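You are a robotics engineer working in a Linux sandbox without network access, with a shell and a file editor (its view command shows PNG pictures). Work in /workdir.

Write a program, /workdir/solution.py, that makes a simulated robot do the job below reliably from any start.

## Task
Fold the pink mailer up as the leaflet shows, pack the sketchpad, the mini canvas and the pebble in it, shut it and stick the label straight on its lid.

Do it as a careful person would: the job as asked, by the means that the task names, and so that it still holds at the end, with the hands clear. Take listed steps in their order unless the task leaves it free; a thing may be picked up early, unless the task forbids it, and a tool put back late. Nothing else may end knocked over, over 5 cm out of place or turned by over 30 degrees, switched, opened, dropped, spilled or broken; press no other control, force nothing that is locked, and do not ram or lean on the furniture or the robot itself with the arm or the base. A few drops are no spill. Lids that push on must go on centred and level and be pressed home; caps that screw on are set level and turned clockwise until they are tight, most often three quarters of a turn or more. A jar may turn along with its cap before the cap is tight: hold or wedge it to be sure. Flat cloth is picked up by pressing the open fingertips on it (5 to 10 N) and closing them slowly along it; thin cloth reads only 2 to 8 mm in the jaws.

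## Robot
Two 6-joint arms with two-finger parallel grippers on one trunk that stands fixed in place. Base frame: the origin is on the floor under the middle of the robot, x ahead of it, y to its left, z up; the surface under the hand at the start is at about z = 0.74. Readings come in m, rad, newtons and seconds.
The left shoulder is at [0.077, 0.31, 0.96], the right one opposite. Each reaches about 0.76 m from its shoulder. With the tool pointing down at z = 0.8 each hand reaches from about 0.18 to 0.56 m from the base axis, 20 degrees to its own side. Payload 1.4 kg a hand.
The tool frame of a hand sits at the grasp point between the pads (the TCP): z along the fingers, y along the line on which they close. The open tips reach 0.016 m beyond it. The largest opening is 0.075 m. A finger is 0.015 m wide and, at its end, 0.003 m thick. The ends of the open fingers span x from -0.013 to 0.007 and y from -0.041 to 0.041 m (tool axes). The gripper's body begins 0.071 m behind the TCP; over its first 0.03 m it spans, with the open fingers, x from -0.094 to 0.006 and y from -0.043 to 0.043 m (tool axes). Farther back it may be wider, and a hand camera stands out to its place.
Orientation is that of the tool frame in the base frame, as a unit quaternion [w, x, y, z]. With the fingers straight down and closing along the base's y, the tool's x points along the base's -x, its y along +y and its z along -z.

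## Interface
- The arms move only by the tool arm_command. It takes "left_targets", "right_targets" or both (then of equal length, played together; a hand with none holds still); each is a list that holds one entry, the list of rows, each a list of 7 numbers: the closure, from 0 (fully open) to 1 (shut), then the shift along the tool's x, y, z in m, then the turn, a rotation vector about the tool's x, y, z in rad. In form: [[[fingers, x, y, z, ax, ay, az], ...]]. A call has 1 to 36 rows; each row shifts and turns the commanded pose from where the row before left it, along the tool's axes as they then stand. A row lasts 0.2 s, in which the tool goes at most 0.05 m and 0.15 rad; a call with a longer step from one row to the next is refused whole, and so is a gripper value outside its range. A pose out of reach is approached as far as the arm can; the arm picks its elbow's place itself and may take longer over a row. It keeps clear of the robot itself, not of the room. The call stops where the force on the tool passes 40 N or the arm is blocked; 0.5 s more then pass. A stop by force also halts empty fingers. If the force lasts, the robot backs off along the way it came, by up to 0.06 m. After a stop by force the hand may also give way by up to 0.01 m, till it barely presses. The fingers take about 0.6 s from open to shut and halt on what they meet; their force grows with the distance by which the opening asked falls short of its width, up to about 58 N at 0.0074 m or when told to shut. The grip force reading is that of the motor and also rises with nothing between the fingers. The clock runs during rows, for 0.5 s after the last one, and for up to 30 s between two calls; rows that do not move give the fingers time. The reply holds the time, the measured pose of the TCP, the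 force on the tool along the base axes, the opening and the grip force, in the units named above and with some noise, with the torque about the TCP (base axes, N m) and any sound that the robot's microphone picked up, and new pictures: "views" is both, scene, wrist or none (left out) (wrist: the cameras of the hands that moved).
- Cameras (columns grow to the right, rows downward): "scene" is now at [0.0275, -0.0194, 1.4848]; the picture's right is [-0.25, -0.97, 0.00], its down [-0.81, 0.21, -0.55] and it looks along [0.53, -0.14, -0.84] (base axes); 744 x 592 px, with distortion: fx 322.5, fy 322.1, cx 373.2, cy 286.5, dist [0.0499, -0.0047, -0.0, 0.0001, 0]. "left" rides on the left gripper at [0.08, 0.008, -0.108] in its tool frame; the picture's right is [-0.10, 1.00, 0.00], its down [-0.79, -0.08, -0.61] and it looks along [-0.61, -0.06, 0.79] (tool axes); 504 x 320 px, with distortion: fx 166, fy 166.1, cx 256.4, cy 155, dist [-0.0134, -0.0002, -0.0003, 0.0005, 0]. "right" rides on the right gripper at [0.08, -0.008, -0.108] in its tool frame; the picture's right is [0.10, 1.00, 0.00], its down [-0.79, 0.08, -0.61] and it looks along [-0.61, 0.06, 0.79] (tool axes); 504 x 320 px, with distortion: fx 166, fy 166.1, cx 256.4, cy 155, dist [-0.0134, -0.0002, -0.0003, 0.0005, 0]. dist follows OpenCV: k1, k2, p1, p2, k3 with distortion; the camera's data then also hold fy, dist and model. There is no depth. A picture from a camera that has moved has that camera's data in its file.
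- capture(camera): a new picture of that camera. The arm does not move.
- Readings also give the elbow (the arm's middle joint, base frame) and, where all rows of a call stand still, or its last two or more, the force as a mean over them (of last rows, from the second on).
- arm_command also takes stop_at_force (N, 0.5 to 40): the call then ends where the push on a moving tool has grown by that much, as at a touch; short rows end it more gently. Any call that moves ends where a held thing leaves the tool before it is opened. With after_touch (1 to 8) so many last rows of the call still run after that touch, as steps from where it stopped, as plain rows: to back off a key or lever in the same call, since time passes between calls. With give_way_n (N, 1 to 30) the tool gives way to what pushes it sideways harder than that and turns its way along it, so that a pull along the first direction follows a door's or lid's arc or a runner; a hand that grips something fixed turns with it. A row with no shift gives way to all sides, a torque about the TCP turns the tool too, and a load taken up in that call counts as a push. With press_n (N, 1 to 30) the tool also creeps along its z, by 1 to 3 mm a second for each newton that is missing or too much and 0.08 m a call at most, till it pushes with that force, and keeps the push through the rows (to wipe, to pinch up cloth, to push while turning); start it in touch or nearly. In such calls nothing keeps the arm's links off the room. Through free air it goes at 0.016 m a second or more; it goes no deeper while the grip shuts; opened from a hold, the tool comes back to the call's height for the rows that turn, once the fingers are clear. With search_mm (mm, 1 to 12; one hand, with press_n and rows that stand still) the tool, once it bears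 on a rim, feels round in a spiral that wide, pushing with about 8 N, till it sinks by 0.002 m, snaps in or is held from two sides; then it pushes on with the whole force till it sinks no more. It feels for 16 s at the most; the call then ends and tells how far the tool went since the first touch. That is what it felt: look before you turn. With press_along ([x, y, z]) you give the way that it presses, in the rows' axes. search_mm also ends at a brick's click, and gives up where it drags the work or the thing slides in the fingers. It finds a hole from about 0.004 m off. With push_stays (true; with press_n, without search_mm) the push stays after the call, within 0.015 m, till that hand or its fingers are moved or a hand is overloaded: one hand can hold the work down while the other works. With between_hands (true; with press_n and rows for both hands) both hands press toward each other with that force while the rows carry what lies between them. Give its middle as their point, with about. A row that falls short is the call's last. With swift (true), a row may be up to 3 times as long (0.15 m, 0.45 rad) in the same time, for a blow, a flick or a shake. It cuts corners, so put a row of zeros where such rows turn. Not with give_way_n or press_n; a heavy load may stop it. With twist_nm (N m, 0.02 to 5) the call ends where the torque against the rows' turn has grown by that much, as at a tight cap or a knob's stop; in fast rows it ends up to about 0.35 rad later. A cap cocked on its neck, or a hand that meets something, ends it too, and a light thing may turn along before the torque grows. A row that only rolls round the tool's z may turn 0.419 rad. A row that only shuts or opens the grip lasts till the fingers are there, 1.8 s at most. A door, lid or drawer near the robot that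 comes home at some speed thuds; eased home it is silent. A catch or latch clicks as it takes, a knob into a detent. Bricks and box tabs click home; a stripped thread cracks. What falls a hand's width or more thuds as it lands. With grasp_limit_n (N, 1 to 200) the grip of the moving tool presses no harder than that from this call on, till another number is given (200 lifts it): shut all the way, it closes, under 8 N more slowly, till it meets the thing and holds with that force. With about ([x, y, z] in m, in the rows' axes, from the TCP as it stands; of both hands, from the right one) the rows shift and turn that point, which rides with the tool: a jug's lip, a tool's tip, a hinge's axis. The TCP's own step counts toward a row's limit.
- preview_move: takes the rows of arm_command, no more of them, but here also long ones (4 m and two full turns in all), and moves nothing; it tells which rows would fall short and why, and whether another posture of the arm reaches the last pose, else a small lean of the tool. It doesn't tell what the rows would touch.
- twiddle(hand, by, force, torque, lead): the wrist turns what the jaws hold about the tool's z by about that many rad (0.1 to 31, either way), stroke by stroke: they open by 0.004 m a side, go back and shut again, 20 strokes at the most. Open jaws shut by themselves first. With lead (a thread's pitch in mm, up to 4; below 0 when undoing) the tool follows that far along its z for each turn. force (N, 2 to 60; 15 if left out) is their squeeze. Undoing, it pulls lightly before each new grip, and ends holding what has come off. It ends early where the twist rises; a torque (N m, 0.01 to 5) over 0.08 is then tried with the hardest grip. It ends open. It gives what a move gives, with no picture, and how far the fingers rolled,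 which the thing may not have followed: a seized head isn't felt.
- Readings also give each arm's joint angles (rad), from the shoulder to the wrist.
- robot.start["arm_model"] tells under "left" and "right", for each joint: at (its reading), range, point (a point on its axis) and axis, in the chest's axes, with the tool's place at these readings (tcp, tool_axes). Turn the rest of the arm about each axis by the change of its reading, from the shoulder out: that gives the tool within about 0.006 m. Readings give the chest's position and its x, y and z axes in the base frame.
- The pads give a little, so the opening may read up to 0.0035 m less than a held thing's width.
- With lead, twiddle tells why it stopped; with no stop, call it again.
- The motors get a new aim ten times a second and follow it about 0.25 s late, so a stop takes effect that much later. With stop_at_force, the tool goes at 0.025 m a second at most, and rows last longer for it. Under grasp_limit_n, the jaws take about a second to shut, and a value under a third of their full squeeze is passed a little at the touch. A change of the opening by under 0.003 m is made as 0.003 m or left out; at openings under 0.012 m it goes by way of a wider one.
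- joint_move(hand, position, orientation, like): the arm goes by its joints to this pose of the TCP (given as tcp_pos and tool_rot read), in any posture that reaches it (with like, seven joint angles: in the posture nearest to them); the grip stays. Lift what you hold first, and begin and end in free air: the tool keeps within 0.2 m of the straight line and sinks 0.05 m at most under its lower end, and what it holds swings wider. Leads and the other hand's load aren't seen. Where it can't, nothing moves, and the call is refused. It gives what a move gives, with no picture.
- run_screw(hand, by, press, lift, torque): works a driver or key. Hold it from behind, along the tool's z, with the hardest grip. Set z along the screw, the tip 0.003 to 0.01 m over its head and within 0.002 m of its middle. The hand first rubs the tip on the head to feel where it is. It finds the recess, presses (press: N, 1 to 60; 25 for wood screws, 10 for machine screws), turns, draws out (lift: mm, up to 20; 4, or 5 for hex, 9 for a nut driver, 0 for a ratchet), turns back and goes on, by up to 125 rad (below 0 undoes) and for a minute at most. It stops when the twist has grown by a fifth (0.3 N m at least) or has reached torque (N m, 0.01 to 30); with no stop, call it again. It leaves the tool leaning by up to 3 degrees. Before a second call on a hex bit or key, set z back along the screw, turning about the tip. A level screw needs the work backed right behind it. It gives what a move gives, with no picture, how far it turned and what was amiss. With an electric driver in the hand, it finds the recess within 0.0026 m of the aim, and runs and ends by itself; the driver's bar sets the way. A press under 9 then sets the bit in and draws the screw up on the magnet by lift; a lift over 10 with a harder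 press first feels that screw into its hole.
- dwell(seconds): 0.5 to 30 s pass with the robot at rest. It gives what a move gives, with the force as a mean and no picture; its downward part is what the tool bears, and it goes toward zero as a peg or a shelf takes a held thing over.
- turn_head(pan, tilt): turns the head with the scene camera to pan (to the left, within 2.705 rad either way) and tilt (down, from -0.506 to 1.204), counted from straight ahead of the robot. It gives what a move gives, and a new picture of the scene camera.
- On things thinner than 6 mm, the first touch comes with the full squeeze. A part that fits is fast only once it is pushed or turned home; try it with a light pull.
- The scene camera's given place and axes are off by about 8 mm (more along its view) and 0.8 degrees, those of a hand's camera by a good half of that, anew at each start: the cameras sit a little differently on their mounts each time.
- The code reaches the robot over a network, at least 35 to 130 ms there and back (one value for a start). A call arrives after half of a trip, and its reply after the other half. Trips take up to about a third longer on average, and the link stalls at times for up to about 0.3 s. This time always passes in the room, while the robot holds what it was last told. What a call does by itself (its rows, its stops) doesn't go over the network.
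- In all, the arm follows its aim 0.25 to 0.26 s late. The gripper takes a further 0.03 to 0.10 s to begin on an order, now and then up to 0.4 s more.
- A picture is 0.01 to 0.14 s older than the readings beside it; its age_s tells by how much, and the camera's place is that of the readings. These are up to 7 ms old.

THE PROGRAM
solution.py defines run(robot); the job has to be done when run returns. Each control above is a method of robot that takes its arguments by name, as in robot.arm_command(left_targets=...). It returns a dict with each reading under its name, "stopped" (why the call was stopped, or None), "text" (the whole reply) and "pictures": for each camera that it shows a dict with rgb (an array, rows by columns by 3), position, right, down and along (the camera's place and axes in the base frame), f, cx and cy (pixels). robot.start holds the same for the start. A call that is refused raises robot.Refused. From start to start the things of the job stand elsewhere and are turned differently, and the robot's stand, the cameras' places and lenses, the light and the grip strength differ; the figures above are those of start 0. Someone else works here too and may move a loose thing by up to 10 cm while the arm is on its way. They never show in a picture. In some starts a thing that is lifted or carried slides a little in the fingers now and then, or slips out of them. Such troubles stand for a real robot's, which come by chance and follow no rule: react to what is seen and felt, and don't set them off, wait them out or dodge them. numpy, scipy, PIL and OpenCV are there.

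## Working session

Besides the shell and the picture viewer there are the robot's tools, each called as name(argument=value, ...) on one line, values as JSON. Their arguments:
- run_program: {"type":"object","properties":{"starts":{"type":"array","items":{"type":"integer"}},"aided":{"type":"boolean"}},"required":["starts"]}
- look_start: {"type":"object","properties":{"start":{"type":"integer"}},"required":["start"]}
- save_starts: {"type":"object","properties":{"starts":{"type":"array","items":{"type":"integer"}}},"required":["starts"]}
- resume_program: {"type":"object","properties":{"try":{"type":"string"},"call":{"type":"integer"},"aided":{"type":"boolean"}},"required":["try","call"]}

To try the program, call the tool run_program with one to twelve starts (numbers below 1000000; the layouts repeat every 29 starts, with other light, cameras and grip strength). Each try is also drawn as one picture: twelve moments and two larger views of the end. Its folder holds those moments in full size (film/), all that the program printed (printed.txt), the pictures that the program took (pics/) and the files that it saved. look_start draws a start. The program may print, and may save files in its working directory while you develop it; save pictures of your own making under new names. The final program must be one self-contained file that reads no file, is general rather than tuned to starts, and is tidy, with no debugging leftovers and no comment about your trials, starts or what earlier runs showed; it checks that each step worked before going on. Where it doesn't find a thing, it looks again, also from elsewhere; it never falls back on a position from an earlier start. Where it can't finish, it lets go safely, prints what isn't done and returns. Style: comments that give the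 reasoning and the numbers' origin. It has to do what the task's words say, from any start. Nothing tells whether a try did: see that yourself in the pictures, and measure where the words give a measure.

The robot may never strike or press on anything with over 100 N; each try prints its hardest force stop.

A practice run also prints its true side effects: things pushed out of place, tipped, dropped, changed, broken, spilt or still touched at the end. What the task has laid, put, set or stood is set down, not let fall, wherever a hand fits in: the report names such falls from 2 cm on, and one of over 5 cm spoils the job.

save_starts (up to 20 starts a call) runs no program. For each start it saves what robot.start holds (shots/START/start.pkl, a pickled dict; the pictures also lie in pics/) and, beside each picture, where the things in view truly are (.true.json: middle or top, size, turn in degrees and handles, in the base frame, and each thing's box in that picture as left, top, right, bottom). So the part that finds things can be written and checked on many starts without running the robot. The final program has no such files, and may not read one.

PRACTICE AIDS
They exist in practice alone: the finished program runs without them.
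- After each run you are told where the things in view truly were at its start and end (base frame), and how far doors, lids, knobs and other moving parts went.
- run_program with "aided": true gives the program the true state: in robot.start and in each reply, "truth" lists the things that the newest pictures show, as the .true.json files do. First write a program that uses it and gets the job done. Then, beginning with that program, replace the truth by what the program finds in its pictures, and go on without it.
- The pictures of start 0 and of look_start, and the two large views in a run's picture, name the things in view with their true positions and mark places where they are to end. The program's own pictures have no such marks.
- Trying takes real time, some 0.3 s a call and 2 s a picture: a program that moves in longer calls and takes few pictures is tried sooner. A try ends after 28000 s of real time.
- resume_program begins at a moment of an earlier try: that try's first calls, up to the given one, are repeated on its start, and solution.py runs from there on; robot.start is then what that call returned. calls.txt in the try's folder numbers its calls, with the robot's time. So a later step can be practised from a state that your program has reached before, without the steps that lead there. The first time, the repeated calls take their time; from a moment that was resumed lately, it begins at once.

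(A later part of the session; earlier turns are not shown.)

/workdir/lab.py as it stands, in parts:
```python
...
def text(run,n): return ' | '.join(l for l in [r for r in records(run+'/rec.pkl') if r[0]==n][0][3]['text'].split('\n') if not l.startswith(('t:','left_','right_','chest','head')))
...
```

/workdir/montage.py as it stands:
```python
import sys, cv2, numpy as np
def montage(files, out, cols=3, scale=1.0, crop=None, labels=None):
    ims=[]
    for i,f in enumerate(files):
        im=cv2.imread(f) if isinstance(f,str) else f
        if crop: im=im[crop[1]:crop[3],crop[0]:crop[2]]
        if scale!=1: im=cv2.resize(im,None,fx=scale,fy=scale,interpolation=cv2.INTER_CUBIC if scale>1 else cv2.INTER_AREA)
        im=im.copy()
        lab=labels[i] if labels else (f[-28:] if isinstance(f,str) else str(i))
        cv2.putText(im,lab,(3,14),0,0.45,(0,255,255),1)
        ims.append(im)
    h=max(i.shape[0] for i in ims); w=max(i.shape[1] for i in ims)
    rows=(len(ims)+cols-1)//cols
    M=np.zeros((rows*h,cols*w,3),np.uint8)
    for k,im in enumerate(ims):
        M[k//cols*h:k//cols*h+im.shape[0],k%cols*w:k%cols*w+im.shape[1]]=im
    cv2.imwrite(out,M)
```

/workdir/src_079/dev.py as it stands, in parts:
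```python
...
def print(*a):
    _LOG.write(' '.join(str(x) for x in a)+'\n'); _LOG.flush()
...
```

```bash
cd /workdir; cat src/label.py src/dev.py; cat tr.sh lg.sh; cat lab.py
```

```text
# ---------------------------------------------------------------------------------------------------------- the label
#
# The label's frame has Y along its long side, pointing into the feeder. Its first 24 mm stand out over the feeder's lip.

LABEL_ON_LID = np.array([.02, 0, .0655])     # as the leaflet shows it: right of the lid's middle, its long side along Y


def at_label(label, heading, camera, tilt, gap=0, back=0, up=0, **pace):
    """The waypoint with the jaws across the label's faces, 12 mm in from its edge.

    The fingers head so many degrees to the left of its Y and dip by tilt; the camera is on their left (1) or right (-1).
    """
    ahead = np.array([-sin(heading), cos(heading), 0])
    R = axes(ahead * cos(tilt) - UP * sin(tilt), camera * cross(UP, ahead))
    return Way(label @ pose(R, np.array([.019 * sin(heading), -.0305, up]) - back * ahead), TIP, gap, **pace)


def levelled(T):
    """The pose turned the shortest way till its Z points up."""
    axis = cross(T[:3, 2], UP)
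    return pose(rot(axis / max(length(axis), 1e-9) * math.acos(min(1., T[2, 2]))) @ T[:3, :3], T[:3, 3])


def peel(G, arm, heading, camera, tilt):
    def W(*jaws_and_offsets, pull=0, **pace):
        return at_label(G.desk.things['label'] @ pose(p=[0, -pull, 0]), heading, camera, tilt, *jaws_and_offsets, **pace)

    # The arm's errors change with its posture, so the label is looked at with the hand as it will be for the grip.
    G.jump(arm, W(.03, .035, .09 - tilt / 500, wait=1))
    if not G.rehearsing and not FAKE:
        top = find(take_picture(G, arm)[0], 'label', G.desk.things['label'], .035, 15, rise=.006)
        if top is None:
            raise Trouble('the label is not on its feeder')
        G.desk.note('label', top)
    G.desk.heed(but=('label',))
    G.need(hand_gap(W(.03, .035).tcp, .03, G.box.points()), .005, .025, 'the mailer')
    G.move(arm, W(.03, .035, .003, wait=1))
    G.move(arm, G.trimmed(arm, W(.03, speed=.06)))
    G.say('at label', arm)  #dev
    G.clasp(arm, 0, SQUEEZE)
    G.move(arm, W(up=.006, pull=.015, speed=.03), W(up=.02, pull=.07, speed=.05), W(up=.05, pull=.07))
    arm.load = .08


def on_label(G, arm, lean, X, up, gap=0, **pace):
    """The waypoint for the other hand's fingertips on the label's place, X to the right of its middle."""
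    return way(G.box.frame, LABEL_ON_LID + [X, 0, up], (arm.s, 0, 0), (arm.s * lean, 0), gap=gap, **pace)


def lay(G, arm, heading, camera, flip, tilt, lean):
    """Lowers the label on the lid, its far end first. The other hand first sees how it hangs, and then holds it down."""
    other, turn, shift = G.other(arm), flip, np.zeros(3)

    def W(up, gap=0, back=0, **pace):
        return at_label(G.box.frame @ pose(spin(turn), LABEL_ON_LID + shift), heading, camera, tilt, gap, back, up, **pace)

    G.jump(arm, W(.065, wait=1))
    G.jump(other, on_label(G, other, lean, other.s * (lean - 25) / 500 + .035, .11, wait=1))
    for _ in range(0 if G.rehearsing or FAKE else 2):
        # The label runs on from the pads and sags by some 7 degrees. Laid flat about the pads, it should be in its place.
        expected = arm.tcp @ inv(at_label(np.eye(4), heading, camera, -7).tcp)
        picture = take_picture(G, other)
        seen = find(picture[0], 'label', expected, .03, 22, rise=.006, tilt=.12)
        if seen is None:
            arm.load = 0
            raise Trouble('the label is not in the jaws')
        sight(G, other, .002, picture=picture)
        seen = other.tcp @ inv(picture[1]) @ seen
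        pads = apply(arm.tcp, TIP)
        flat = inv(G.box.frame) @ levelled(pose(seen[:3, :3], pads)) @ pose(p=(seen[:3, 3] - pads) @ seen[:3, :3])
        more = -wrap(heading_of(flat), 180)
        turn += more
        # The hand turns about the label's place, and takes the label's error round with it.
        shift[:2] = (spin(more) @ (shift + LABEL_ON_LID - flat[:3, 3]))[:2]
        trace_label(G, flat, seen)  #dev
        G.move(arm, W(.065, speed=.08, wait=1))
    G.move(arm, W(.03, speed=.05), W(.008, speed=.03))
    # The fingertips press a little way from the pads, on the part of the label that is lying.
    away = G.box.frame[:3, :3] @ spin(turn) @ [0, .012, 0]

    def P(up, **pace):
        w = on_label(G, other, lean, .008, up, **pace)
        w.tip[:3, 3] += away
        return w

    G.move(other, P(.04), P(.012), P(0, speed=.03), P(0, push=downward(8)))
    G.clasp(arm, .012)
    arm.load = 0
    G.desk.forget('label')
    G.move(arm, W(.012, .012, .04, speed=.03), W(.06, .012, .07))
    G.move(other, P(.005), P(.05))


def smooth(G, arm, lean):
    """Presses the label on all over, with both fingertips at once, and then sees where it is."""
    G.jump(arm, on_label(G, arm, lean, 0, .06, .024, wait=1))
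    for gap, places in ((.024, (0, .02, -.02)), (.064, (-.02, 0, .02))):
        G.move(arm, *[on_label(G, arm, lean, X, up, gap, push=downward(force), speed=.06)
                      for X in places for up, force in ((.01, 0), (0, 10), (.01, 0))])
    G.move(arm, on_label(G, arm, lean, .02, .11, OPEN, wait=1))
    look(G, arm, .006, {'lid': 3})
    if not G.rehearsing and not FAKE:
        seen = find(take_picture(G, arm)[0], 'label', G.box.frame @ pose(p=LABEL_ON_LID), .05)
        if seen is None:
            raise Trouble('the label is not on the lid')
        seen = inv(G.box.frame) @ seen
        print(f'the label is {1000 * length(seen[:2, 3] - LABEL_ON_LID[:2]):.0f} mm from its place and turned by '
              f'{wrap(heading_of(seen), 180):.0f} degrees')
    G.labelled = True


def label_grips(G):
    """The grips by which the label could be drawn off its feeder if the mailer were out of the way, with their ease."""
    def peel_freely(G, *grip):
        G.box.place = np.array([1, 0, 0])
        for arm in G.arms:
            G.park(arm)
        peel(G, *grip)

    grips = {}
    for grip in itertools.product(G.arms, range(-120, 121, 15), (-1, 1)):
        ease, tilt = max((G.ease_of(peel_freely, *grip, tilt) * weight, tilt) for tilt, weight in ((15, 1), (24, .8)))
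        grips[(*grip, tilt)] = ease
    return {grip: ease for grip, ease in grips.items() if ease > .25 * max(grips.values())}


def peel_and_lay(G, arm, heading, camera, tilt):
    peel(G, arm, heading, camera, tilt)
    G.do(lay, [(arm, heading, camera, flip, dip, lean) for lean in (25, 42) for dip in (20, 27, 35) for flip in (0, 180)])


def label_box(G, grips):
    G.do(peel_and_lay, grips, [abs(grip[1]) / 200 - math.log2(ease) for grip, ease in grips.items()])


def press_label(G):
    G.do(smooth, [(arm, lean) for lean in (25, 42) for arm in G.arms[::-1]])


def shut_for_label(G):
    """A shut box offers no grip, so it is shut at a place where the label can be laid on it as well."""
    def shut_and_label(G):
        shut_box(G)
        if grips:
            label_box(G, grips)

    G.release(*G.arms)
    grips = label_grips(G) if 'label' in G.desk.things else {}
    make_room(G, (.39, -.11, -105), shut_and_label)
    shut_box(G)
import pickle, time, builtins, os
_LOG=open('log.txt','w'); _T0=time.time(); INFO={}; FAKE=False; STATE=None; STOP_AT=None; SAY=True; LOST_MAX=99
def print(*a):
    _LOG.write(' '.join(str(x) for x in a)+'\n'); _LOG.flush()
def f3(v, k=1000): return '[' + ' '.join('%.0f' % (k * x) for x in v) + ']'
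TRUE={'front wall':'front','back wall':'back','lid':'lid','tuck flap':'tuck'}
for _w,_s in(('left',-1),('right',1)):
    for _a,_b in {'front ear':'front ear','back ear':'back ear','outer wall':'outer','wall top':'top','inner wall':'inner','lid wing':'wing'}.items(): TRUE[_w+' '+_a]=(_b,_s)
def short(n): return n if isinstance(n,str) else 'LR'[n[1]>0]+''.join(w[0] for w in n[0].split())
class Rec:
    def __init__(S,robot):
        S._r=robot; S.start=robot.start; S.Refused=robot.Refused; S._f=open('rec.pkl','wb'); S.tr={}; S.n=0; S.t=0; S.fresh=set(); S._log('start',{},robot.start)
    def _log(S,n,k,r):
        d={a:b for a,b in r.items() if a!='pictures'}; S.t=r.get('t',S.t)
        d['pictures']={c:{a:b for a,b in p.items() if a!='rgb'} for c,p in r.get('pictures',{}).items()}
        for t in r.get('truth') or []: S.tr[t['name']]=t
        if d['pictures']: S.fresh={TRUE[t['name'][12:]] for t in r.get('truth') or [] if t['name'][12:] in TRUE}
        if not FAKE: pickle.dump((S.n,n,k,d),S._f); S._f.flush()
    def __getattr__(S,n):
        f=getattr(S._r,n)
        def g(**k):
            r=f(**k); S.n+=1; S._log(n,k,r); return r
        return g
def true_angles(G): return {TRUE[k[12:]]:t['now'] for k,t in G.robot.tr.items() if k[12:] in TRUE and 'now' in t}
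def true_place(G):
    m=G.robot.tr.get('pink mailer'); return None if m is None else np.array([*m['centre'][:2],m['yaw']])
def trace(G,a,reply):
    M=G.box.frame; R=M[:3,:3].T; tip=apply(a.tcp,a.aim.at)
    snd=[l for l in reply['text'].split('\n') if not l.startswith(('t:','left','right','chest','head'))]
    print(' .%d'%G.robot.n,a.side[0],f3(apply(inv(M),tip)),'e',f3(R@a.lag),f3(R@rotvec(a.tcp[:3,:3]@a.aim.tip[:3,:3].T),57.3),'F',f3(R@reply[a.side+'_force'],1),'g%.1f/%.0f'%(a.opening*1000,reply[a.side+'_finger_force']),' '.join(snd)[:130])
def _arg(a):
    if isinstance(a,Arm): return a.side[0].upper()
    if callable(a): return a.__name__
    if isinstance(a,(np.ndarray,tuple)): return '('+' '.join(map(_arg,a))+')'
    return a if isinstance(a,str) else '%.3g'%a
def trace_choice(G,step,best):
    if G.rehearsing: return
    e=G.ease_of(step,*best); print('>',step.__name__,*map(_arg,best),*(['ease %.2f'%(e-G.slack),G.why] if e<1 else []),'SLACK'*(G.slack>0))
def trace_route(G,arm,route,most):
    if most<-.004: print('ROUTE',arm.side,G.robot.n,'%.0f mm'%(most*1000),len(set(route)))
def trace_look(G,arm,view,fit,loose,good,d9):
    ta=true_angles(G); m=true_place(G); b=G.box; fresh=G.robot.fresh
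    d=f3(b.place*[1,1,.001]) if m is None else 'dm[%.0f %.0f %.0f]'%((b.place[0]-m[0])*1000,(b.place[1]-m[1])*1000,wrap(b.place[2]-m[2]))
    print('look%d'%G.robot.n,'s' if arm is None else arm.side[0],'' if good else 'BAD','%d/%d'%(fit.hits,fit.misses),d,'d'+f3(d9[6:]*[1,1,.001]),'h'+f3(d9[:3])+'%.1f'%np.degrees(length(d9[3:6])),
          ' '.join('%s=%.0f'%(short(n),b.angle[n])+('(%.0f)'%ta[n] if n in fresh else '') for n in NAMES if n in loose or (n in fresh and abs(ta[n]-b.angle[n])>7)))
    im=cv2.resize(view.rgb[...,::-1].astype(np.uint8),None,fx=1.5,fy=1.5,interpolation=cv2.INTER_CUBIC)
    for p,h,ms in zip(*INFO.get((fit.hits,fit.misses),([],[],[]))): cv2.circle(im,tuple(np.round(((p+.5)*1.5-.5)*16).astype(int).tolist()),16,(0,255,255) if h else (0,0,255) if ms else (255,0,0),-1,cv2.LINE_AA,4)
    INFO.clear(); cv2.imwrite('look%03d.jpg'%G.robot.n,im)
def trace_find(view,name,top,share):
    t=_G[0].robot.tr.get(name) if _G else None
    print('find',_G[0].robot.n if _G else '',name,'%.2f'%share,f3(top[:3,3]),'%.0f'%heading_of(top),'' if t is None else 'err'+f3(top[:2,3]-t['centre'][:2])+'%.0f'%wrap(heading_of(top)-t['yaw'],90))
def trace_chart(G,rgb,grid):
    im=np.ascontiguousarray(rgb[...,::-1].astype(np.uint8)); px=lambda P:np.round((np.asarray(P)[:,:2]-grid[0,0])/.005).astype(np.int32)
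    cv2.polylines(im,[px(G.desk.outline)],True,(255,255,255),1)
    for n,c in G.desk.clouds.items():
        for p in px(c): cv2.circle(im,tuple(p.tolist()),0,{'leaflet':(255,0,0),'board':(0,255,255),'clutter':(0,0,255)}.get(n,(255,0,255)),-1)
    cv2.imwrite('chart.png',np.rot90(im[:,50:250])[:,::-1])
def _say(G,txt,*arms):
    if G.rehearsing or FAKE or not SAY or not G.robot.tr: return
    o={}
    for a in arms:
        G.robot.capture(camera=a.side); ta=true_angles(G); o.update({short(n):round(ta[n]) for n in G.robot.fresh if abs(ta[n]-G.box.angle[n])>4})
    m=G.robot.tr['pink mailer']; print(txt,' '.join('%s=%s'%kv for kv in sorted(o.items())),'dm'+f3((true_place(G)-G.box.place)*[1,1,.001]),'tilt %d'%m['tilt'] if m['tilt']>1 else '')
Rig.say=_say
_G=[]; _MK=open('marks.pkl','wb')
class Stop(Exception): pass
def _mark(G,name,tries=None,lost=None):
    if G.rehearsing: return
    arms=[{k:(vars(v) if k=='aim' else None if k in('let_go','put_back') else v) for k,v in vars(a).items()} for a in G.arms]
    extra={k:v for k,v in vars(G).items() if k not in('robot','left','right','arms','box','desk')}
    pickle.dump(dict(name=name,n=G.robot.n,arms=arms,box=vars(G.box),desk=vars(G.desk),extra=extra,tr=G.robot.tr,tries=dict(tries or {}),lost=lost and lost.__name__),_MK); _MK.flush()
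    print('== %s | call %d t %.0f real %.0f'%(name,G.robot.n,G.robot.t,time.time()-_T0),f3(G.box.place*[1,1,.001]))
    if STOP_AT and name and STOP_AT in name: raise Stop
    if lost and tries['looking round']>=LOST_MAX: raise Stop
Rig.mark=_mark
_Rig_init=Rig.__init__
def _init(G,robot):
    global FAKE
    FAKE=type(robot).__name__=='Fake'
    if STATE:
        pic=dict(rgb=np.zeros((9,9,3)),along=[0,0,1],right=[1,0,0],position=[0,0,0],f=1,cx=1,cy=1)
        robot.start['pictures']=dict(left=pic,right=pic)
        for d in STATE['arms']:
            robot.start.setdefault(d['side']+'_opening',d['opening']); robot.start.setdefault(d['side']+'_joint angles',np.insert(d['q'],2,0))
    _Rig_init(G,Rec(robot)); _G.append(G)
Rig.__init__=_init
def begin(G,tries,lost):
    if STATE:
        for a,d in zip(G.arms,STATE['arms']):
            vars(a).update(d); a.aim=Way(None,TIP,0); vars(a.aim).update(d['aim'])
            if FAKE: G.robot._r.T[a.side]=a.told
            if a.hold: a.let_go=side_release(G,a,*a.hold)
        vars(G.box).update(STATE['box']); vars(G.desk).update(STATE['desk']); vars(G).update(STATE['extra']); G.robot.tr=dict(STATE['tr'],**({} if FAKE else G.robot.tr))
        G.robot.n=STATE['n']; lost=STATE['lost'] and globals()[STATE['lost']]
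    return G,tries,lost
def fake_survey(G):
    if G.desk.outline is not None: return
    t=G.robot.tr; G.box.place=true_place(G); view=View(G.robot.start['pictures']['scene'])
    for n,k in KINDS.items(): G.desk.note(n,pose(spin(t[n]['yaw']),[*t[n]['centre'][:2],TABLE+(LABEL_HEIGHT if n=='label' else BOARD+k.height)]))
    G.desk.board=G.desk.things['label']@pose(p=[0,-.069,0]); chart_table(G,view)
    x0=G.desk.outline[:,0].min(); G.desk.outline=np.float32([[x0,-.9],[x0,G.desk.outline[:,1].max()],[1,G.desk.outline[:,1].max()],[1,-.9]])
    G.desk.put('board',apply(G.desk.board,block(.16,.36,-.076,-.075,step=.015)))
    G.desk.put('leaflet',[(x0+.47,y,TABLE+z) for y in np.arange(-.4,.1,.015) for z in np.arange(0,.3,.04)])
    G.desk.put('clutter',[(x,-.68,TABLE+z) for x in np.arange(.3,.8,.015) for z in (0,.05)])
_run=run
def run(robot):
    import traceback
    try: _run(robot)
    except Stop: pass
    except Exception: print('CRASH',traceback.format_exc()[-900:])
def trace_packed(G,arm,name):
    if G.rehearsing or FAKE or not G.robot.tr: return
    G.robot.capture(camera=arm.side); t=G.robot.tr; M=on_table(*true_place(G))
    print('packed',name,f3(apply(inv(M),t[name]['centre'])),'%.0f'%wrap(t[name]['yaw']-heading_of(M),90),'tilt %d'%t[name].get('tilt',0))
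def trace_label(G,flat,seen):
    t=G.robot.tr.get('label'); s=inv(G.box.frame)@seen
    print('label flat',f3(flat[:3,3]),'%.1f'%wrap(heading_of(flat),180),'seen',f3(s[:3,3]),'%.1f'%wrap(heading_of(s),180),'tilt %.0f'%np.degrees(np.arccos(s[2,2])),
          *(['true',f3(apply(inv(on_table(*true_place(G))),t['centre'])),'%.1f'%wrap(t['yaw']-true_place(G)[2],180),t.get('tilt')] if t else []))
#!/bin/bash
# tr.sh RUN: the troubles of each start of a run
for r in $(ls -d /workdir/runs/$1_start* | sort -V); do echo "--- ${r##*_}: $(awk '/^ \./{n=substr($1,2)+0} /^(look|find|>|==| \.|flat|stroke|bend|one|two|shut [A-Za-z=0-9 ]*dm|packed|label flat|ROUTE)/{ if($0~/BAD/) printf "BAD@%d; ",n; if($0~/^ROUTE/) printf "R%s@%d; ",$4,n; if($0~/SLACK/) printf "S(%s)@%d; ",$2,n; next} / dm\[/{next} {printf "%d %s; ",n,substr($0,1,'${W:-90}')}' $r/log.txt)"; done
#!/bin/bash
# lg.sh [N]: the newest run's log without the per-move lines; lg.sh A B: per-move lines of calls A..B
cd /workdir; r=${R:-$(ls -d runs/*|tail -1)}
if [ $# = 2 ]; then awk -v a=$1 -v b=$2 '/^ \./{n=substr($1,2)+0} n>=a&&n<=b' $r/log.txt | cut -c1-${W:-130}
else grep -v '^ \.' $r/log.txt | cut -c1-${W:-150} | tail -n ${1:-200}; fi
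"""offline helpers: pictures of runs with their truth"""
import glob,json,pickle,re,sys,time,os
_d=os.getcwd(); os.makedirs('/tmp/lab',exist_ok=True); os.chdir('/tmp/lab')
exec(compile(''.join(open(f'/workdir/src/{f}.py').read() for f in 'kin model motion sight desk place fold pack shut label main dev'.split() if os.path.exists(f'/workdir/src/{f}.py')),'lab_src','exec'))
os.chdir(_d); print=builtins.print
from montage import montage
np.set_printoptions(precision=2,suppress=True,linewidth=150)
def records(path):
    f=open(path,'rb'); o=[]
    while True:
        try: o.append(pickle.load(f))
        except EOFError: return o
def pic(fn):
    c=json.load(open(fn.replace('.png','.json'))); c['rgb']=cv2.imread(fn)[...,::-1].copy(); return c
def truth(i):
    return {x['name']:x for c in ['scene','left','right'] for x in json.load(open(f'/workdir/shots/{i}/pics/000_{c}.true.json'))['things']}
def rig_at(run,n=None):
    """the rig as it was at a mark of that run"""
    m=[m for m in records(run+'/marks.pkl') if n is None or m['n']<=n][-1]
    G=Rig.__new__(Rig); vars(G).update(m['extra']); G.box=Mailer((0,0,0)); vars(G.box).update(m['box']); G.desk=Desk(); vars(G.desk).update(m['desk'])
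    G.arms=G.left,G.right=Arm.__new__(Arm),Arm.__new__(Arm)
    for a,d in zip(G.arms,m['arms']): vars(a).update(d); a.aim=Way(None,TIP,0); vars(a.aim).update(d['aim'])
    G.robot=type('R',(),dict(tr=m['tr'],n=m['n'],fresh=set()))(); return G
def dry_at(i,name,k=0):
    """the rig at a mark of a dry run"""
    n=[m['n'] for m in records(f'/workdir/dry/{i}/marks.pkl') if m['name'] and name in m['name']][k]
    return rig_at(f'/workdir/dry/{i}',n)
def area(G,work,xs,ys,yaws,clear=False):
    """a map of ease (0-9) or of the first letter of what is in the way"""
    code={'out of reach':'r','a joint ends':'j','the wrist is singular':'w','the trunk':'t','the other arm':'a','the table':'T','other things':'o','the mailer':'m','the card meets things':'c',"the table's edge":'e'}
    if clear: G.desk.clouds={}; G.desk.put('x',[(2,2,2)]); G.desk.outline=np.float32([[0,-1],[0,1],[1,1],[1,-1]])
    for a in G.arms: a.let_go=a.hold=None
    def at(G,p):
        for a in G.arms: G.park(a)
        G.box.place=np.array(p,float); weigh_place(G,G.box.frame); work(G)
    print('yaw '+' '.join(('x=%.2f'%x).ljust(len(ys)) for x in xs),'y',ys[0],ys[-1])
    for yaw in yaws:
        row=[]
        for x in xs:
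            s=''
            for y in ys:
                e=G.ease_of(at,(x,y,yaw)); s+=str(min(9,int(e*10))) if e>0 else code.get(G.why,'?')
            row.append(s.ljust(6))
        print('%4d'%yaw,*row)
def history(run,name,a=0,b=9999):
    """true angle of a panel whenever it changed"""
    o=[];last=None
    for n,_,_,d in records(run+'/rec.pkl'):
        for t in d.get('truth') or []:
            if t['name']=='pink mailer '+name and a<=n<=b and (last is None or abs(t['now']-last)>1.5): last=t['now']; o.append('%d:%.0f'%(n,last))
    return ' '.join(o)
def text(run,n): return ' | '.join(l for l in [r for r in records(run+'/rec.pkl') if r[0]==n][0][3]['text'].split('\n') if not l.startswith(('t:','left_','right_','chest','head')))
def relook(run,n,loose={},guesses=({},),slide=.004,bend={},true=True):
    """repeats the look of call n from the last mark's state (with the true place and angles known before, if true)"""
    G=rig_at(run,n); recs=records(run+'/rec.pkl'); k,name,kw,d=[r for r in recs if r[0]==n][0]
    for m,_,_,r in recs:
        if m<=n:
            for t in r.get('truth') or []: G.robot.tr[t['name']]=t
            for a in G.arms:
                if a.side+'_opening' in r: a.read(r)
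    G.robot.fresh={TRUE[t['name'][12:]] for t in d.get('truth') or [] if t['name'][12:] in TRUE}; G.robot.n=n
    cam=kw.get('camera','scene'); fn=sorted(glob.glob(run+'/pics/*_%s.png'%cam))
    count=sum(cam in r[3]['pictures'] for r in recs if r[0]<=n); p=dict(d['pictures'][cam],rgb=cv2.imread(fn[count-1])[...,::-1].copy())
    G.call=lambda c,**k:{'pictures':{cam:p}}
    if true: G.box.place=true_place(G); G.box.bend(true_angles(G))
    G.box.bend(bend); t=time.time(); sight(G,None if cam=='scene' else G.arms[cam=='right'],slide,loose,guesses); print('   %.1f s'%(time.time()-t)); return G
def blame(G,work,place,clear=False):
    """rehearses without giving up and lists the waypoints' worst eases by source line"""
    import traceback
    if clear: G.desk.clouds={}; G.desk.put('x',[(2,2,2)])
    for a in G.arms: a.let_go=a.hold=None
    out={}; need=Rig.need; weigh=Rig.weigh; cur=[None]
    def n(S,room,least,plenty,why):
        e=(room-least)/(plenty-least); fr=[f for f in traceback.extract_stack() if f.filename=='lab_src' and f.name not in('move','weigh','jump','travel','need','do','ease_of','choose')][-1]
        k=(fr.name,fr.lineno,why)
        if e<.5 and e<out.get(k,(9,))[0]: out[k]=(e,cur[0])
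    def w(S,arm,x): cur[0]=arm.side[0]+f3(apply(inv(S.box.frame),x.tip[:3,3])); weigh(S,arm,x)
    Rig.need,Rig.weigh=n,w
    def at(G):
        for a in G.arms: G.park(a)
        G.box.place=np.array(place,float); weigh_place(G,G.box.frame); work(G)
    try: G.ease_of(at)
    finally: Rig.need,Rig.weigh=need,weigh
    print(place,'; '.join('%s %s %.2f %s'%(k[0],k[2],*v) for k,v in out.items()))
def picture_at(run,n,cam):
    recs=records(run+'/rec.pkl'); fn=sorted(glob.glob(run+'/pics/*_%s.png'%cam))
    return cv2.imread(fn[sum(cam in r[3]['pictures'] for r in recs if r[0]<=n)-1])
def blame(G,work,place,clear=False,below=.5,slack=.35):
    """rehearses the options that would be chosen and lists the worst ease per step and reason (with the balls' indices for the arms)"""
    import traceback
    if clear: G.desk.clouds={}; G.desk.put('x',[(2,2,2)])
    for a in G.arms: a.let_go=a.hold=None
    out={}; need,weigh,choose=Rig.need,Rig.weigh,Rig.choose; cur=[None,0,None]
    def n(S,room,least,plenty,why):
        if cur[1]: return need(S,room,least,plenty,why)
        e=(room-least)/(plenty-least); fr=[f for f in traceback.extract_stack() if f.filename=='lab_src' and f.name not in('move','weigh','jump','travel','need','do','ease_of','choose')][-1]
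        k=(fr.name,fr.lineno,why)
        if e<below and e<out.get(k,(9,))[0]:
            x=''
            if why=='the other arm':
                arm,w_=cur[2]; q=arm.solve(w_.tcp); b=arm.balls(q+arm.give(q,w_.at,w_.push)[0]); o=S.other(arm)
                D=np.array([cdist(b,o.balls(p))-APART[:,None]-APART for p in (o.q_aim,o.q_aim+o.give(o.q_aim,o.aim.at,o.aim.push)[0])]); x=''.join(map(str,np.unravel_index(D.argmin(),D.shape)))
            out[k]=(e,cur[0]+x if cur[0] else '')
    def w(S,arm,x):
        if not cur[1]: cur[0]=arm.side[0]+f3(apply(inv(S.box.frame),x.tip[:3,3])); cur[2]=arm,x
        weigh(S,arm,x)
    def c(S,step,options,costs=None):
        options=list(options); cur[1]+=1; S.slack=slack
        try: best=choose(S,step,options,costs)
        except Trouble:
            if cur[1]>1: raise
            best=options[0]
        finally: cur[1]-=1
        if not cur[1]: out[(step.__name__,len(out),'>')]=(9,' '.join(map(_arg,best)))
        return best
    Rig.need,Rig.weigh,Rig.choose=n,w,c
    def at(G):
        for a in G.arms: G.park(a)
        G.box.place=np.array(place,float); weigh_place(G,G.box.frame); work(G)
    try: G.ease_of(at)
    finally: Rig.need,Rig.weigh,Rig.choose=need,weigh,choose
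    print(place,' '.join('\n > %s %s:'%(k[0],v[1]) if k[2]=='>' else '%s %.2f %s;'%(k[2].split()[-1],*v) for k,v in out.items()))
def commands(run,n):
    """the commanded poses (left, right) at each row of call n, from the last mark before it"""
    G=rig_at(run,n-1); T={a.side:a.told for a in G.arms}; out=[]
    for k,name,kw,d in records(run+'/rec.pkl'):
        if not G.robot.n<k<=n: continue
        if name=='joint_move':
            w,x,y,z=kw['orientation']; T[kw['hand']]=pose(Rotation.from_quat([x,y,z,w]).as_matrix(),kw['position'])
        if name=='arm_command':
            rows={s:kw[s+'_targets'][0] for s in T if s+'_targets' in kw}; out=[]
            for i in range(len(list(rows.values())[0])):
                for s in rows: r=rows[s][i]; T[s]=T[s]@pose(rot(r[4:]),r[1:4])
                out.append((T['left'],T['right']))
    return G,out
```

```bash
cd /workdir; cat > t1.py <<'E'
from lab import *
for r,n in(('runs/080_start3',188),('runs/080_start6',217),('runs/080_start6',123),('runs/080_start6',124)):
    print(r,n,text(r,n)[:700])
E
python3 t1.py; R=runs/080_start3 W=150 ./lg.sh 180 262
```

```text
runs/080_start3 188 left hand out of reach, approached as far as the arm can: row 17 (row 17: the arm would meet the other arm; short by 0.004 m and 0.035 rad) | left joints allow a turn about the tool's z of: [0.0, -1.745] | stops so far: 1, the hardest at 40 N
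runs/080_start6 217 left hand out of reach, approached as far as the arm can: row 18 (row 18: the arm would meet the other arm; short by 0.004 m and 0.035 rad) | left joints allow a turn about the tool's z of: [0.0, -2.094]
runs/080_start6 123 left hand out of reach, approached as far as the arm can: row 26 (row 26: the arm would meet the other arm; short by 0.006 m and 0.017 rad) | left joints allow a turn about the tool's z of: [0.0, -0.698]
runs/080_start6 124 left hand out of reach, approached as far as the arm can: row 3 (row 3: the arm would meet the other arm; short by 0.023 m and 0.0 rad) | left joints allow a turn about the tool's z of: [0.0, -0.698]
 .181 r [88 4 60] e [-4 5 -2] [1 1 0] F [1 3 15] g74.5/0 stops so far: 1, the hardest at 40 N
two Li=12 Lt=55 Rfe=93 dm[-1 -3 0] 
> roll_side L -1 -25 44 44 ease 0.48 the other arm 
 .183 l [-92 -42 100] e [1 -2 -2] [-0 -0 0] F [1 1 -0] g31.9/0 stops so far: 1, the hardest at 40 N
 .184 l [-172 -16 87] e [1 -1 2] [-0 -0 0] F [0 -2 -0] g39.8/0 stops so far: 1, the hardest at 40 N
look185 l  247/73 dm[-2 -4 0] d[-4 -6 1] h[-1 0 -2]0.4 front=94(92) back=83(84) lid=-1 Lo=18(17) Lt=49(55) Li=18(12)
 .186 r [81 2 61] e [-4 12 -1] [2 2 0] F [-1 4 16] g74.8/0 stops so far: 1, the hardest at 40 N
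 .187 l [-154 -18 46] e [-1 -3 -4] [-0 0 -0] F [0 -2 0] g0.0/42 stops so far: 1, the hardest at 40 N
 .188 l [-78 -17 37] e [0 0 0] [0 0 0] F [0 -3 7] g35.6/1 stops so far: 1, the hardest at 40 N
locking the left side: out of reach
== looking round | call 188 t 468 real 754 [379 -225 -128]
 .189 l [-79 -51 56] e [3 -12 -26] [-4 1 0] F [1 3 1] g55.7/0 stops so far: 1, the hardest at 40 N
 .190 r [89 -11 143] e [-1 -1 2] [0 0 0] F [-0 -1 -1] g75.0/0 stops so far: 1, the hardest at 40 N
 .191 l [-475 -557 252] e [-1 -2 22] [-6 0 -0] F [-1 1 1] g55.7/0 stops so far: 1, the hardest at 40 N
 .193 r [301 43 232] e [0 -0 2] [0 -0 0] F [-1 -1 -0] g75.0/0 stops so far: 1, the hardest at 40 N
look194 s  373/40 dm[0 2 -0] d[-2 2 -1] h[0 0 0]0.0 base=-0 front=54 back=42 Lfe=87 Lbe=85 Lo=46 Lt=56 Li=34 Lw=-1 Rfe=85(86) Rbe=86(82) Ro=2(0) Rt=-1
> overview R 0.333 -0.323 -20 
 .195 r [126 38 192] e [1 1 2] [0 0 0] F [0 0 -0] g75.0/0 stops so far: 1, the hardest at 40 N
look196 r  282/37 dm[1 1 -0] d[0 -1 -0] h[0 -0 1]0.3 
look197 r  296/31 dm[1 0 -0] d[0 -0 -0] h[0 0 -0]0.0 base=0 front=52(54) back=43(43) Lfe=87 Lbe=85 Lo=48 Lt=55 Li=33 Lw=-2 Rfe=85(86) Rbe=81(82) Ro=2(
== locking the left side | call 197 t 489 real 784 [384 -205 -129]
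> bring_there (0.42 -0.18 -130) ease 0.45 the other arm 
> drag R 1 1 -8 (0.42 -0.18 -130) 
 .198 r [99 51 113] e [2 -1 1] [0 -0 0] F [-1 1 0] g41.4/0 stops so far: 1, the hardest at 40 N
look199 r  217/54 dm[1 -1 -0] d[-0 -1 0] h[-0 0 0]0.2 back=43(43) Rbe=81(82)
 .200 r [93 60 53] e [3 -1 1] [-0 -0 0] F [1 -0 1] g2.0/58 stops so far: 1, the hardest at 40 N
 .201 r [92 60 52] e [2 -1 -0] [-0 -0 0] F [1 -1 -1] g2.0/58 stops so far: 1, the hardest at 40 N
 .202 r [52 69 52] e [4 -2 -0] [-0 -1 0] F [1 -0 -0] g2.0/58 stops so far: 1, the hardest at 40 N
 .203 r [96 52 114] e [-0 -0 2] [0 0 0] F [-0 1 -1] g41.7/0 stops so far: 1, the hardest at 40 N
look204 r  201/53 dm[-0 0 1] d[-1 -1 0] h[0 0 0]0.1 back=43(44) Rbe=81(88)
> hold_base L -0.015 -0.042 (-13 -27) 
 .205 r [357 53 232] e [0 1 2] [0 0 0] F [0 -0 0] g41.7/0 stops so far: 1, the hardest at 40 N
 .206 l [-16 -42 95] e [-1 -1 0] [-0 -0 0] F [-0 -3 -1] g0.0/44 stops so far: 1, the hardest at 40 N
 .207 l [-14 -45 5] e [1 -3 1] [-0 0 -0] F [0 -1 17] g0.0/44 stops so far: 1, the hardest at 40 N
> raise_wall R 1 1 18 -42 1 
 .208 r [99 54 112] e [2 -1 0] [-0 -0 0] F [0 -0 -0] g41.7/0 stops so far: 1, the hardest at 40 N
look209 r  184/46 dm[-0 -0 1] d[0 -0 -0] h[0 -0 -0]0.1 back=43(43) Rbe=81(88)
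 .210 r [97 67 89] e [0 0 2] [0 0 0] F [1 -1 0] g41.7/0 stops so far: 1, the hardest at 40 N
 .211 r [92 60 54] e [2 -1 2] [-0 0 0] F [1 -1 0] g2.0/58 stops so far: 1, the hardest at 40 N
 .212 l [-17 -42 94] e [-2 0 -0] [-0 -0 0] F [0 -0 0] g0.0/44 stops so far: 1, the hardest at 40 N
 .213 l [-399 -572 231] e [1 -0 1] [-0 0 -0] F [-1 1 -1] g0.0/44 stops so far: 1, the hardest at 40 N
 .214 r [92 17 35] e [1 -1 3] [-0 0 0] F [-1 2 8] g2.2/58 stops so far: 1, the hardest at 40 N
stroke Rbe=89 back=92 dm[1 -1 -1] 
> hold_ear L -1 -33 
 .216 l [-94 -13 97] e [-0 2 1] [0 0 -0] F [1 1 1] g32.2/0 stops so far: 1, the hardest at 40 N
look217 l  198/44 dm[1 -1 0] d[2 -1 -0] h[1 -0 2]0.4 front=54 back=93 lid=-1 Lbe=85 Lo=44(43) Rbe=81(89)
 .218 l [-131 28 55] e [-41 7 19] [2 7 1] F [-5 -3 3] g3.1/58 stops so far: 1, the hardest at 40 N
 .219 l [-132 26 51] e [-41 5 16] [1 8 0] F [-4 2 14] g2.8/58 stops so far: 1, the hardest at 40 N
> capture R 1 3 ease 0.43 the other arm 
 .220 r [97 -19 130] e [2 -0 2] [0 0 0] F [-1 -0 -0] g31.9/0 stops so far: 1, the hardest at 40 N
 .221 r [95 -86 103] e [2 -2 -0] [-0 -0 0] F [0 0 0] g71.4/0 stops so far: 1, the hardest at 40 N
look222 r  153/67 dm[-0 4 1] d[3 -13 0] h[-1 1 0]0.3 front=53(54) back=89 Lfe=87(73) Lo=44(-0) Rfe=84(86) Rbe=81(88)
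 .223 r [96 -87 73] e [4 -1 0] [-0 -0 0] F [-0 -1 0] g71.4/0 stops so far: 1, the hardest at 40 N
 .224 r [93 -27 59] e [2 6 -2] [1 0 0] F [1 0 7] g71.4/0 stops so far: 1, the hardest at 40 N
one Lfe=73 Li=41 Lo=0 Rbe=88 Rfe=90 front=92 dm[0 -5 0] 
 .226 r [91 6 59] e [0 7 -3] [1 0 1] F [0 6 18] g74.5/0 stops so far: 1, the hardest at 40 N
two Lfe=73 Li=41 Lo=0 Rbe=87 Rfe=90 front=92 dm[0 -5 0] 
> roll_side L -1 -31 44 44 ease 0.71 the other arm 
 .228 l [-95 -29 108] e [-1 -1 -4] [-0 1 0] F [0 0 0] g31.6/0 stops so far: 1, the hardest at 40 N
 .229 l [-174 -13 86] e [-1 2 1] [-0 0 0] F [1 -4 0] g39.5/0 stops so far: 1, the hardest at 40 N
look230 l BAD 59/77 dm[-0 6 1] d[4 -5 -1] h[2 3 -1]0.3 front=89(92) back=90 lid=-1 Lfe=87(73) Lo=44(3) Lt=56(56) Li=34(35)
locking the left side: the mailer is not as it was thought to be
== looking round | call 230 t 573 real 919 [422 -197 -129]
 .231 l [-215 -39 99] e [0 -0 -8] [-0 0 0] F [-1 1 0] g59.6/0 stops so far: 1, the hardest at 40 N
 .232 r [95 -2 144] e [-0 -1 3] [0 1 0] F [0 -0 -1] g75.0/0 stops so far: 1, the hardest at 40 N
 .233 l [-407 -583 226] e [4 -1 -4] [-0 0 0] F [-1 1 1] g59.6/0 stops so far: 1, the hardest at 40 N
 .235 r [351 37 232] e [2 0 2] [0 -0 0] F [0 -0 0] g75.0/0 stops so far: 1, the hardest at 40 N
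look236 s  347/84 dm[1 2 0] d[-6 2 0] h[1 0 0]0.1 base=-0 front=53 back=42 Lfe=86 Lbe=86 Lo=44 Lt=56 Li=34 Lw=-4 Rfe=84(85) Rbe=85(87) Ro=2(0) Rt=-1(-
> overview R 0.374 -0.323 -20 
 .237 r [126 37 191] e [1 1 1] [0 0 -0] F [1 -2 0] g75.0/0 stops so far: 1, the hardest at 40 N
look238 r  264/66 dm[1 2 0] d[0 0 0] h[0 -0 0]0.2 
look239 r  293/30 dm[1 2 0] d[0 -0 -0] h[0 0 -0]0.0 base=1 front=52(54) back=43(41) Lfe=85 Lbe=88 Lo=40 Lt=51 Li=30 Lw=-3 Rfe=83(85) Rbe=85(87) Ro=2(0
== locking the left side | call 239 t 593 real 942 [424 -203 -129]
> bring_there (0.4 -0.18 -130) ease 0.60 the other arm 
> drag R 1 1 -8 (0.4 -0.18 -130) 
 .240 r [96 52 113] e [2 -1 1] [-0 0 0] F [0 1 -0] g41.7/0 stops so far: 1, the hardest at 40 N
look241 r  187/56 dm[2 0 0] d[0 -2 0] h[-0 -0 -1]0.1 back=43(41) Rbe=85(87)
 .242 r [94 60 53] e [3 -1 1] [-0 -0 0] F [1 0 0] g2.0/58 stops so far: 1, the hardest at 40 N
 .243 r [92 61 54] e [1 -1 1] [-0 -0 0] F [1 -1 -0] g2.0/58 stops so far: 1, the hardest at 40 N
 .244 r [89 26 54] e [1 2 1] [1 0 0] F [0 1 1] g2.0/58 stops so far: 1, the hardest at 40 N
 .245 r [95 54 114] e [1 1 2] [-0 0 -0] F [-0 0 0] g41.7/0 stops so far: 1, the hardest at 40 N
look246 r  192/55 dm[1 0 0] d[3 -2 -1] h[0 0 0]0.0 back=44(42) Rbe=85(88)
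> hold_base L -0.015 -0.042 (-13 -27) 
 .247 r [347 67 233] e [1 1 3] [0 0 0] F [-1 0 -0] g41.7/0 stops so far: 1, the hardest at 40 N
 .248 l [-15 -41 97] e [-0 -1 1] [0 -0 0] F [-0 -1 1] g0.0/44 stops so far: 1, the hardest at 40 N
 .249 l [-15 -46 4] e [0 -4 -0] [-1 0 0] F [-1 -0 16] g0.0/45 stops so far: 1, the hardest at 40 N
> raise_wall R 1 1 18 -42 1 
 .250 r [97 54 113] e [3 -1 1] [-0 -0 0] F [1 1 1] g41.7/0 stops so far: 1, the hardest at 40 N
look251 r  181/49 dm[1 0 0] d[-0 0 0] h[0 -0 -0]0.1 back=43(42) Lfe=85(73) Lo=40(13) Rbe=85(88)
 .252 r [95 67 90] e [1 0 3] [-0 0 0] F [1 -2 0] g41.7/0 stops so far: 1, the hardest at 40 N
 .253 r [92 61 56] e [1 -0 3] [-0 -0 0] F [-1 0 2] g2.0/58 stops so far: 1, the hardest at 40 N
 .254 l [-17 -42 94] e [-2 0 0] [-0 -0 0] F [-0 -2 -2] g0.0/44 stops so far: 1, the hardest at 40 N
 .255 l [-397 -573 230] e [0 -1 0] [-0 0 -0] F [-1 0 0] g0.0/45 stops so far: 1, the hardest at 40 N
 .256 r [91 16 36] e [1 -3 4] [-0 -0 1] F [1 -2 14] g2.0/58 stops so far: 1, the hardest at 40 N
stroke back=92 dm[1 1 -1] 
> hold_ear L -1 -33 
 .258 l [-92 -16 97] e [-0 -1 1] [-0 0 0] F [1 -1 0] g31.6/0 stops so far: 1, the hardest at 40 N
look259 l BAD 147/76 dm[-1 0 1] d[2 -4 -0] h[1 1 -1]0.1 front=52 back=92(92) lid=-2 Lfe=85(73) Lbe=88(87) Lo=40
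locking the left side: the mailer is not as it was thought to be
== looking round | call 259 t 648 real 1011 [405 -184 -131]
```

```bash
cd /workdir; for a in "4 205 223" "4 296 313" "10 176 194" "15 218 236"; do set -- $a; echo "--- $1"; R=runs/080_start$1 W=140 ./lg.sh $2 $3 | grep -v '^ \.' ; done; R=runs/080_start4 W=105 ./lg.sh 212 221 | grep '^ \.'
```

```text
--- 4
stroke back=91 dm[1 3 -1] 
> hold_ear L -1 -38 
look209 l  213/57 dm[-3 -2 0] d[-3 1 -2] h[2 -0 4]0.2 front=42 back=90 lid=3 Lbe=83(87) Lo=21(22)
> capture R 1 6 ease 0.03 the mailer 
look214 r  191/36 dm[-0 0 -0] d[2 2 1] h[-0 -0 -1]0.3 front=42 back=89(92) Rfe=85(87) Rbe=87
one Lbe=89 Li=11 Lt=52 Rfe=100 dm[1 -0 0] 
two Lbe=89 Li=11 Lt=52 Rfe=126 dm[1 -0 0] 
> roll_side L -1 -19 36 16 ease -0.16 other things SLACK
look222 l BAD 87/181 dm[3 -1 -0] d[-9 -1 0] h[-0 1 -1]0.2 front=89(43) back=90 lid=3 Lo=21(22) Lt=48(52) Li=16(11) Rfe=85(120) Rbe=87(79)
locking the left side: the mailer is not as it was thought to be
== looking round | call 222 t 509 real 806 [432 -180 -119]
--- 4
> raise_wall R 1 1 18 -42 1 ease 0.72 the mailer 
look299 r  191/49 dm[-2 -2 0] d[-0 -1 0] h[0 -0 -0]0.2 back=46 Rbe=85(87)
stroke Rbe=90 back=90 dm[4 2 -0] 
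> hold_ear L -1 -33 
look307 l  156/71 dm[-2 -2 1] d[1 0 -1] h[-0 0 -0]0.3 front=54 back=90 lid=-1 Lbe=88 Lo=49(49)
> capture R 1 6 ease 0.66 the other arm 
look312 r BAD 117/77 dm[-4 19 -0] d[5 -16 1] h[-2 1 -0]0.1 front=54(54) back=89 Lfe=89(76) Lo=49(-0) Lt=53(82) Rfe=85(87) Rbe=85(88)
locking the left side: the mailer is not as it was thought to be
== looking round | call 312 t 732 real 1133 [400 -189 -128]
--- 10
stroke back=91 dm[3 2 -2] 
> hold_ear L -1 -43 
look180 l  194/74 dm[-1 -0 0] d[2 1 -1] h[2 1 1]0.5 front=44 back=89 lid=4 Lbe=87(88) Lo=25(25)
> capture R 1 6 ease 0.43 the other arm 
look185 r  203/33 dm[-0 2 0] d[-1 1 1] h[0 -0 -0]0.3 front=43 back=89(92) Rfe=83(84) Rbe=86
one Rfe=91 dm[1 -2 1] 
two Rfe=90 dm[0 -2 1] 
> roll_side L -1 -31 36 16 ease 0.31 the other arm 
look193 l BAD 207/113 dm[-0 1 -1] d[-2 -1 0] h[-0 0 -0]0.1 front=89(90) back=90(90) lid=3 Lo=25(25) Lt=47(50) Li=15(12) Rfe=83(90)
locking the left side: the mailer is not as it was thought to be
== looking round | call 193 t 497 real 797 [382 -208 -139]
--- 15
stroke back=91 dm[5 4 -2] 
> hold_ear L -1 -43 ease 0.17 out of reach 
look222 l  171/64 dm[-1 -4 1] d[3 -0 -1] h[3 1 4]1.0 front=46 back=88 lid=4 Lbe=87(89) Lo=28(28)
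> capture R 1 6 ease -0.26 the mailer SLACK
look227 r  214/51 dm[0 -1 1] d[-1 3 1] h[0 -1 -0]0.2 front=44 back=89(92) Rfe=86(87) Rbe=86
one Rfe=99 dm[-0 1 -1] 
two Rfe=105 dm[-0 1 -1] 
> roll_side L -1 -31 44 44 ease 0.06 the other arm 
look235 l BAD 106/96 dm[17 -4 9] d[-22 -1 -9] h[-1 -0 -1]0.5 front=89(92) back=90(46) lid=3 Lo=28(28) Lt=46(48) Li=14(11) Rfe=86(101)
locking the left side: the mailer is not as it was thought to be
== looking round | call 235 t 570 real 911 [439 -222 -124]
 .212 r [90 -16 129] e [-2 3 1] [0 0 0] F [-2 -0 -0] g32.3/0 
 .213 r [90 -99 97] e [-2 -0 -0] [-0 -0 0] F [1 -1 1] g70.8/0 
 .215 r [90 -97 65] e [-2 1 -2] [-0 -0 -0] F [1 -0 1] g70.8/0 
 .216 r [88 -33 62] e [-4 -0 1] [-0 1 0] F [0 -2 11] g70.8/0 
 .218 r [70 12 57] e [-22 13 -5] [2 5 -1] F [-2 2 14] g73.7/0 the right forearm leant on something, up to
 .220 l [-96 -36 106] e [-1 -2 -0] [-0 0 -0] F [1 2 0] g31.9/0 
 .221 l [-173 -15 87] e [-0 0 2] [0 0 -0] F [-1 -2 0] g39.8/0 
```

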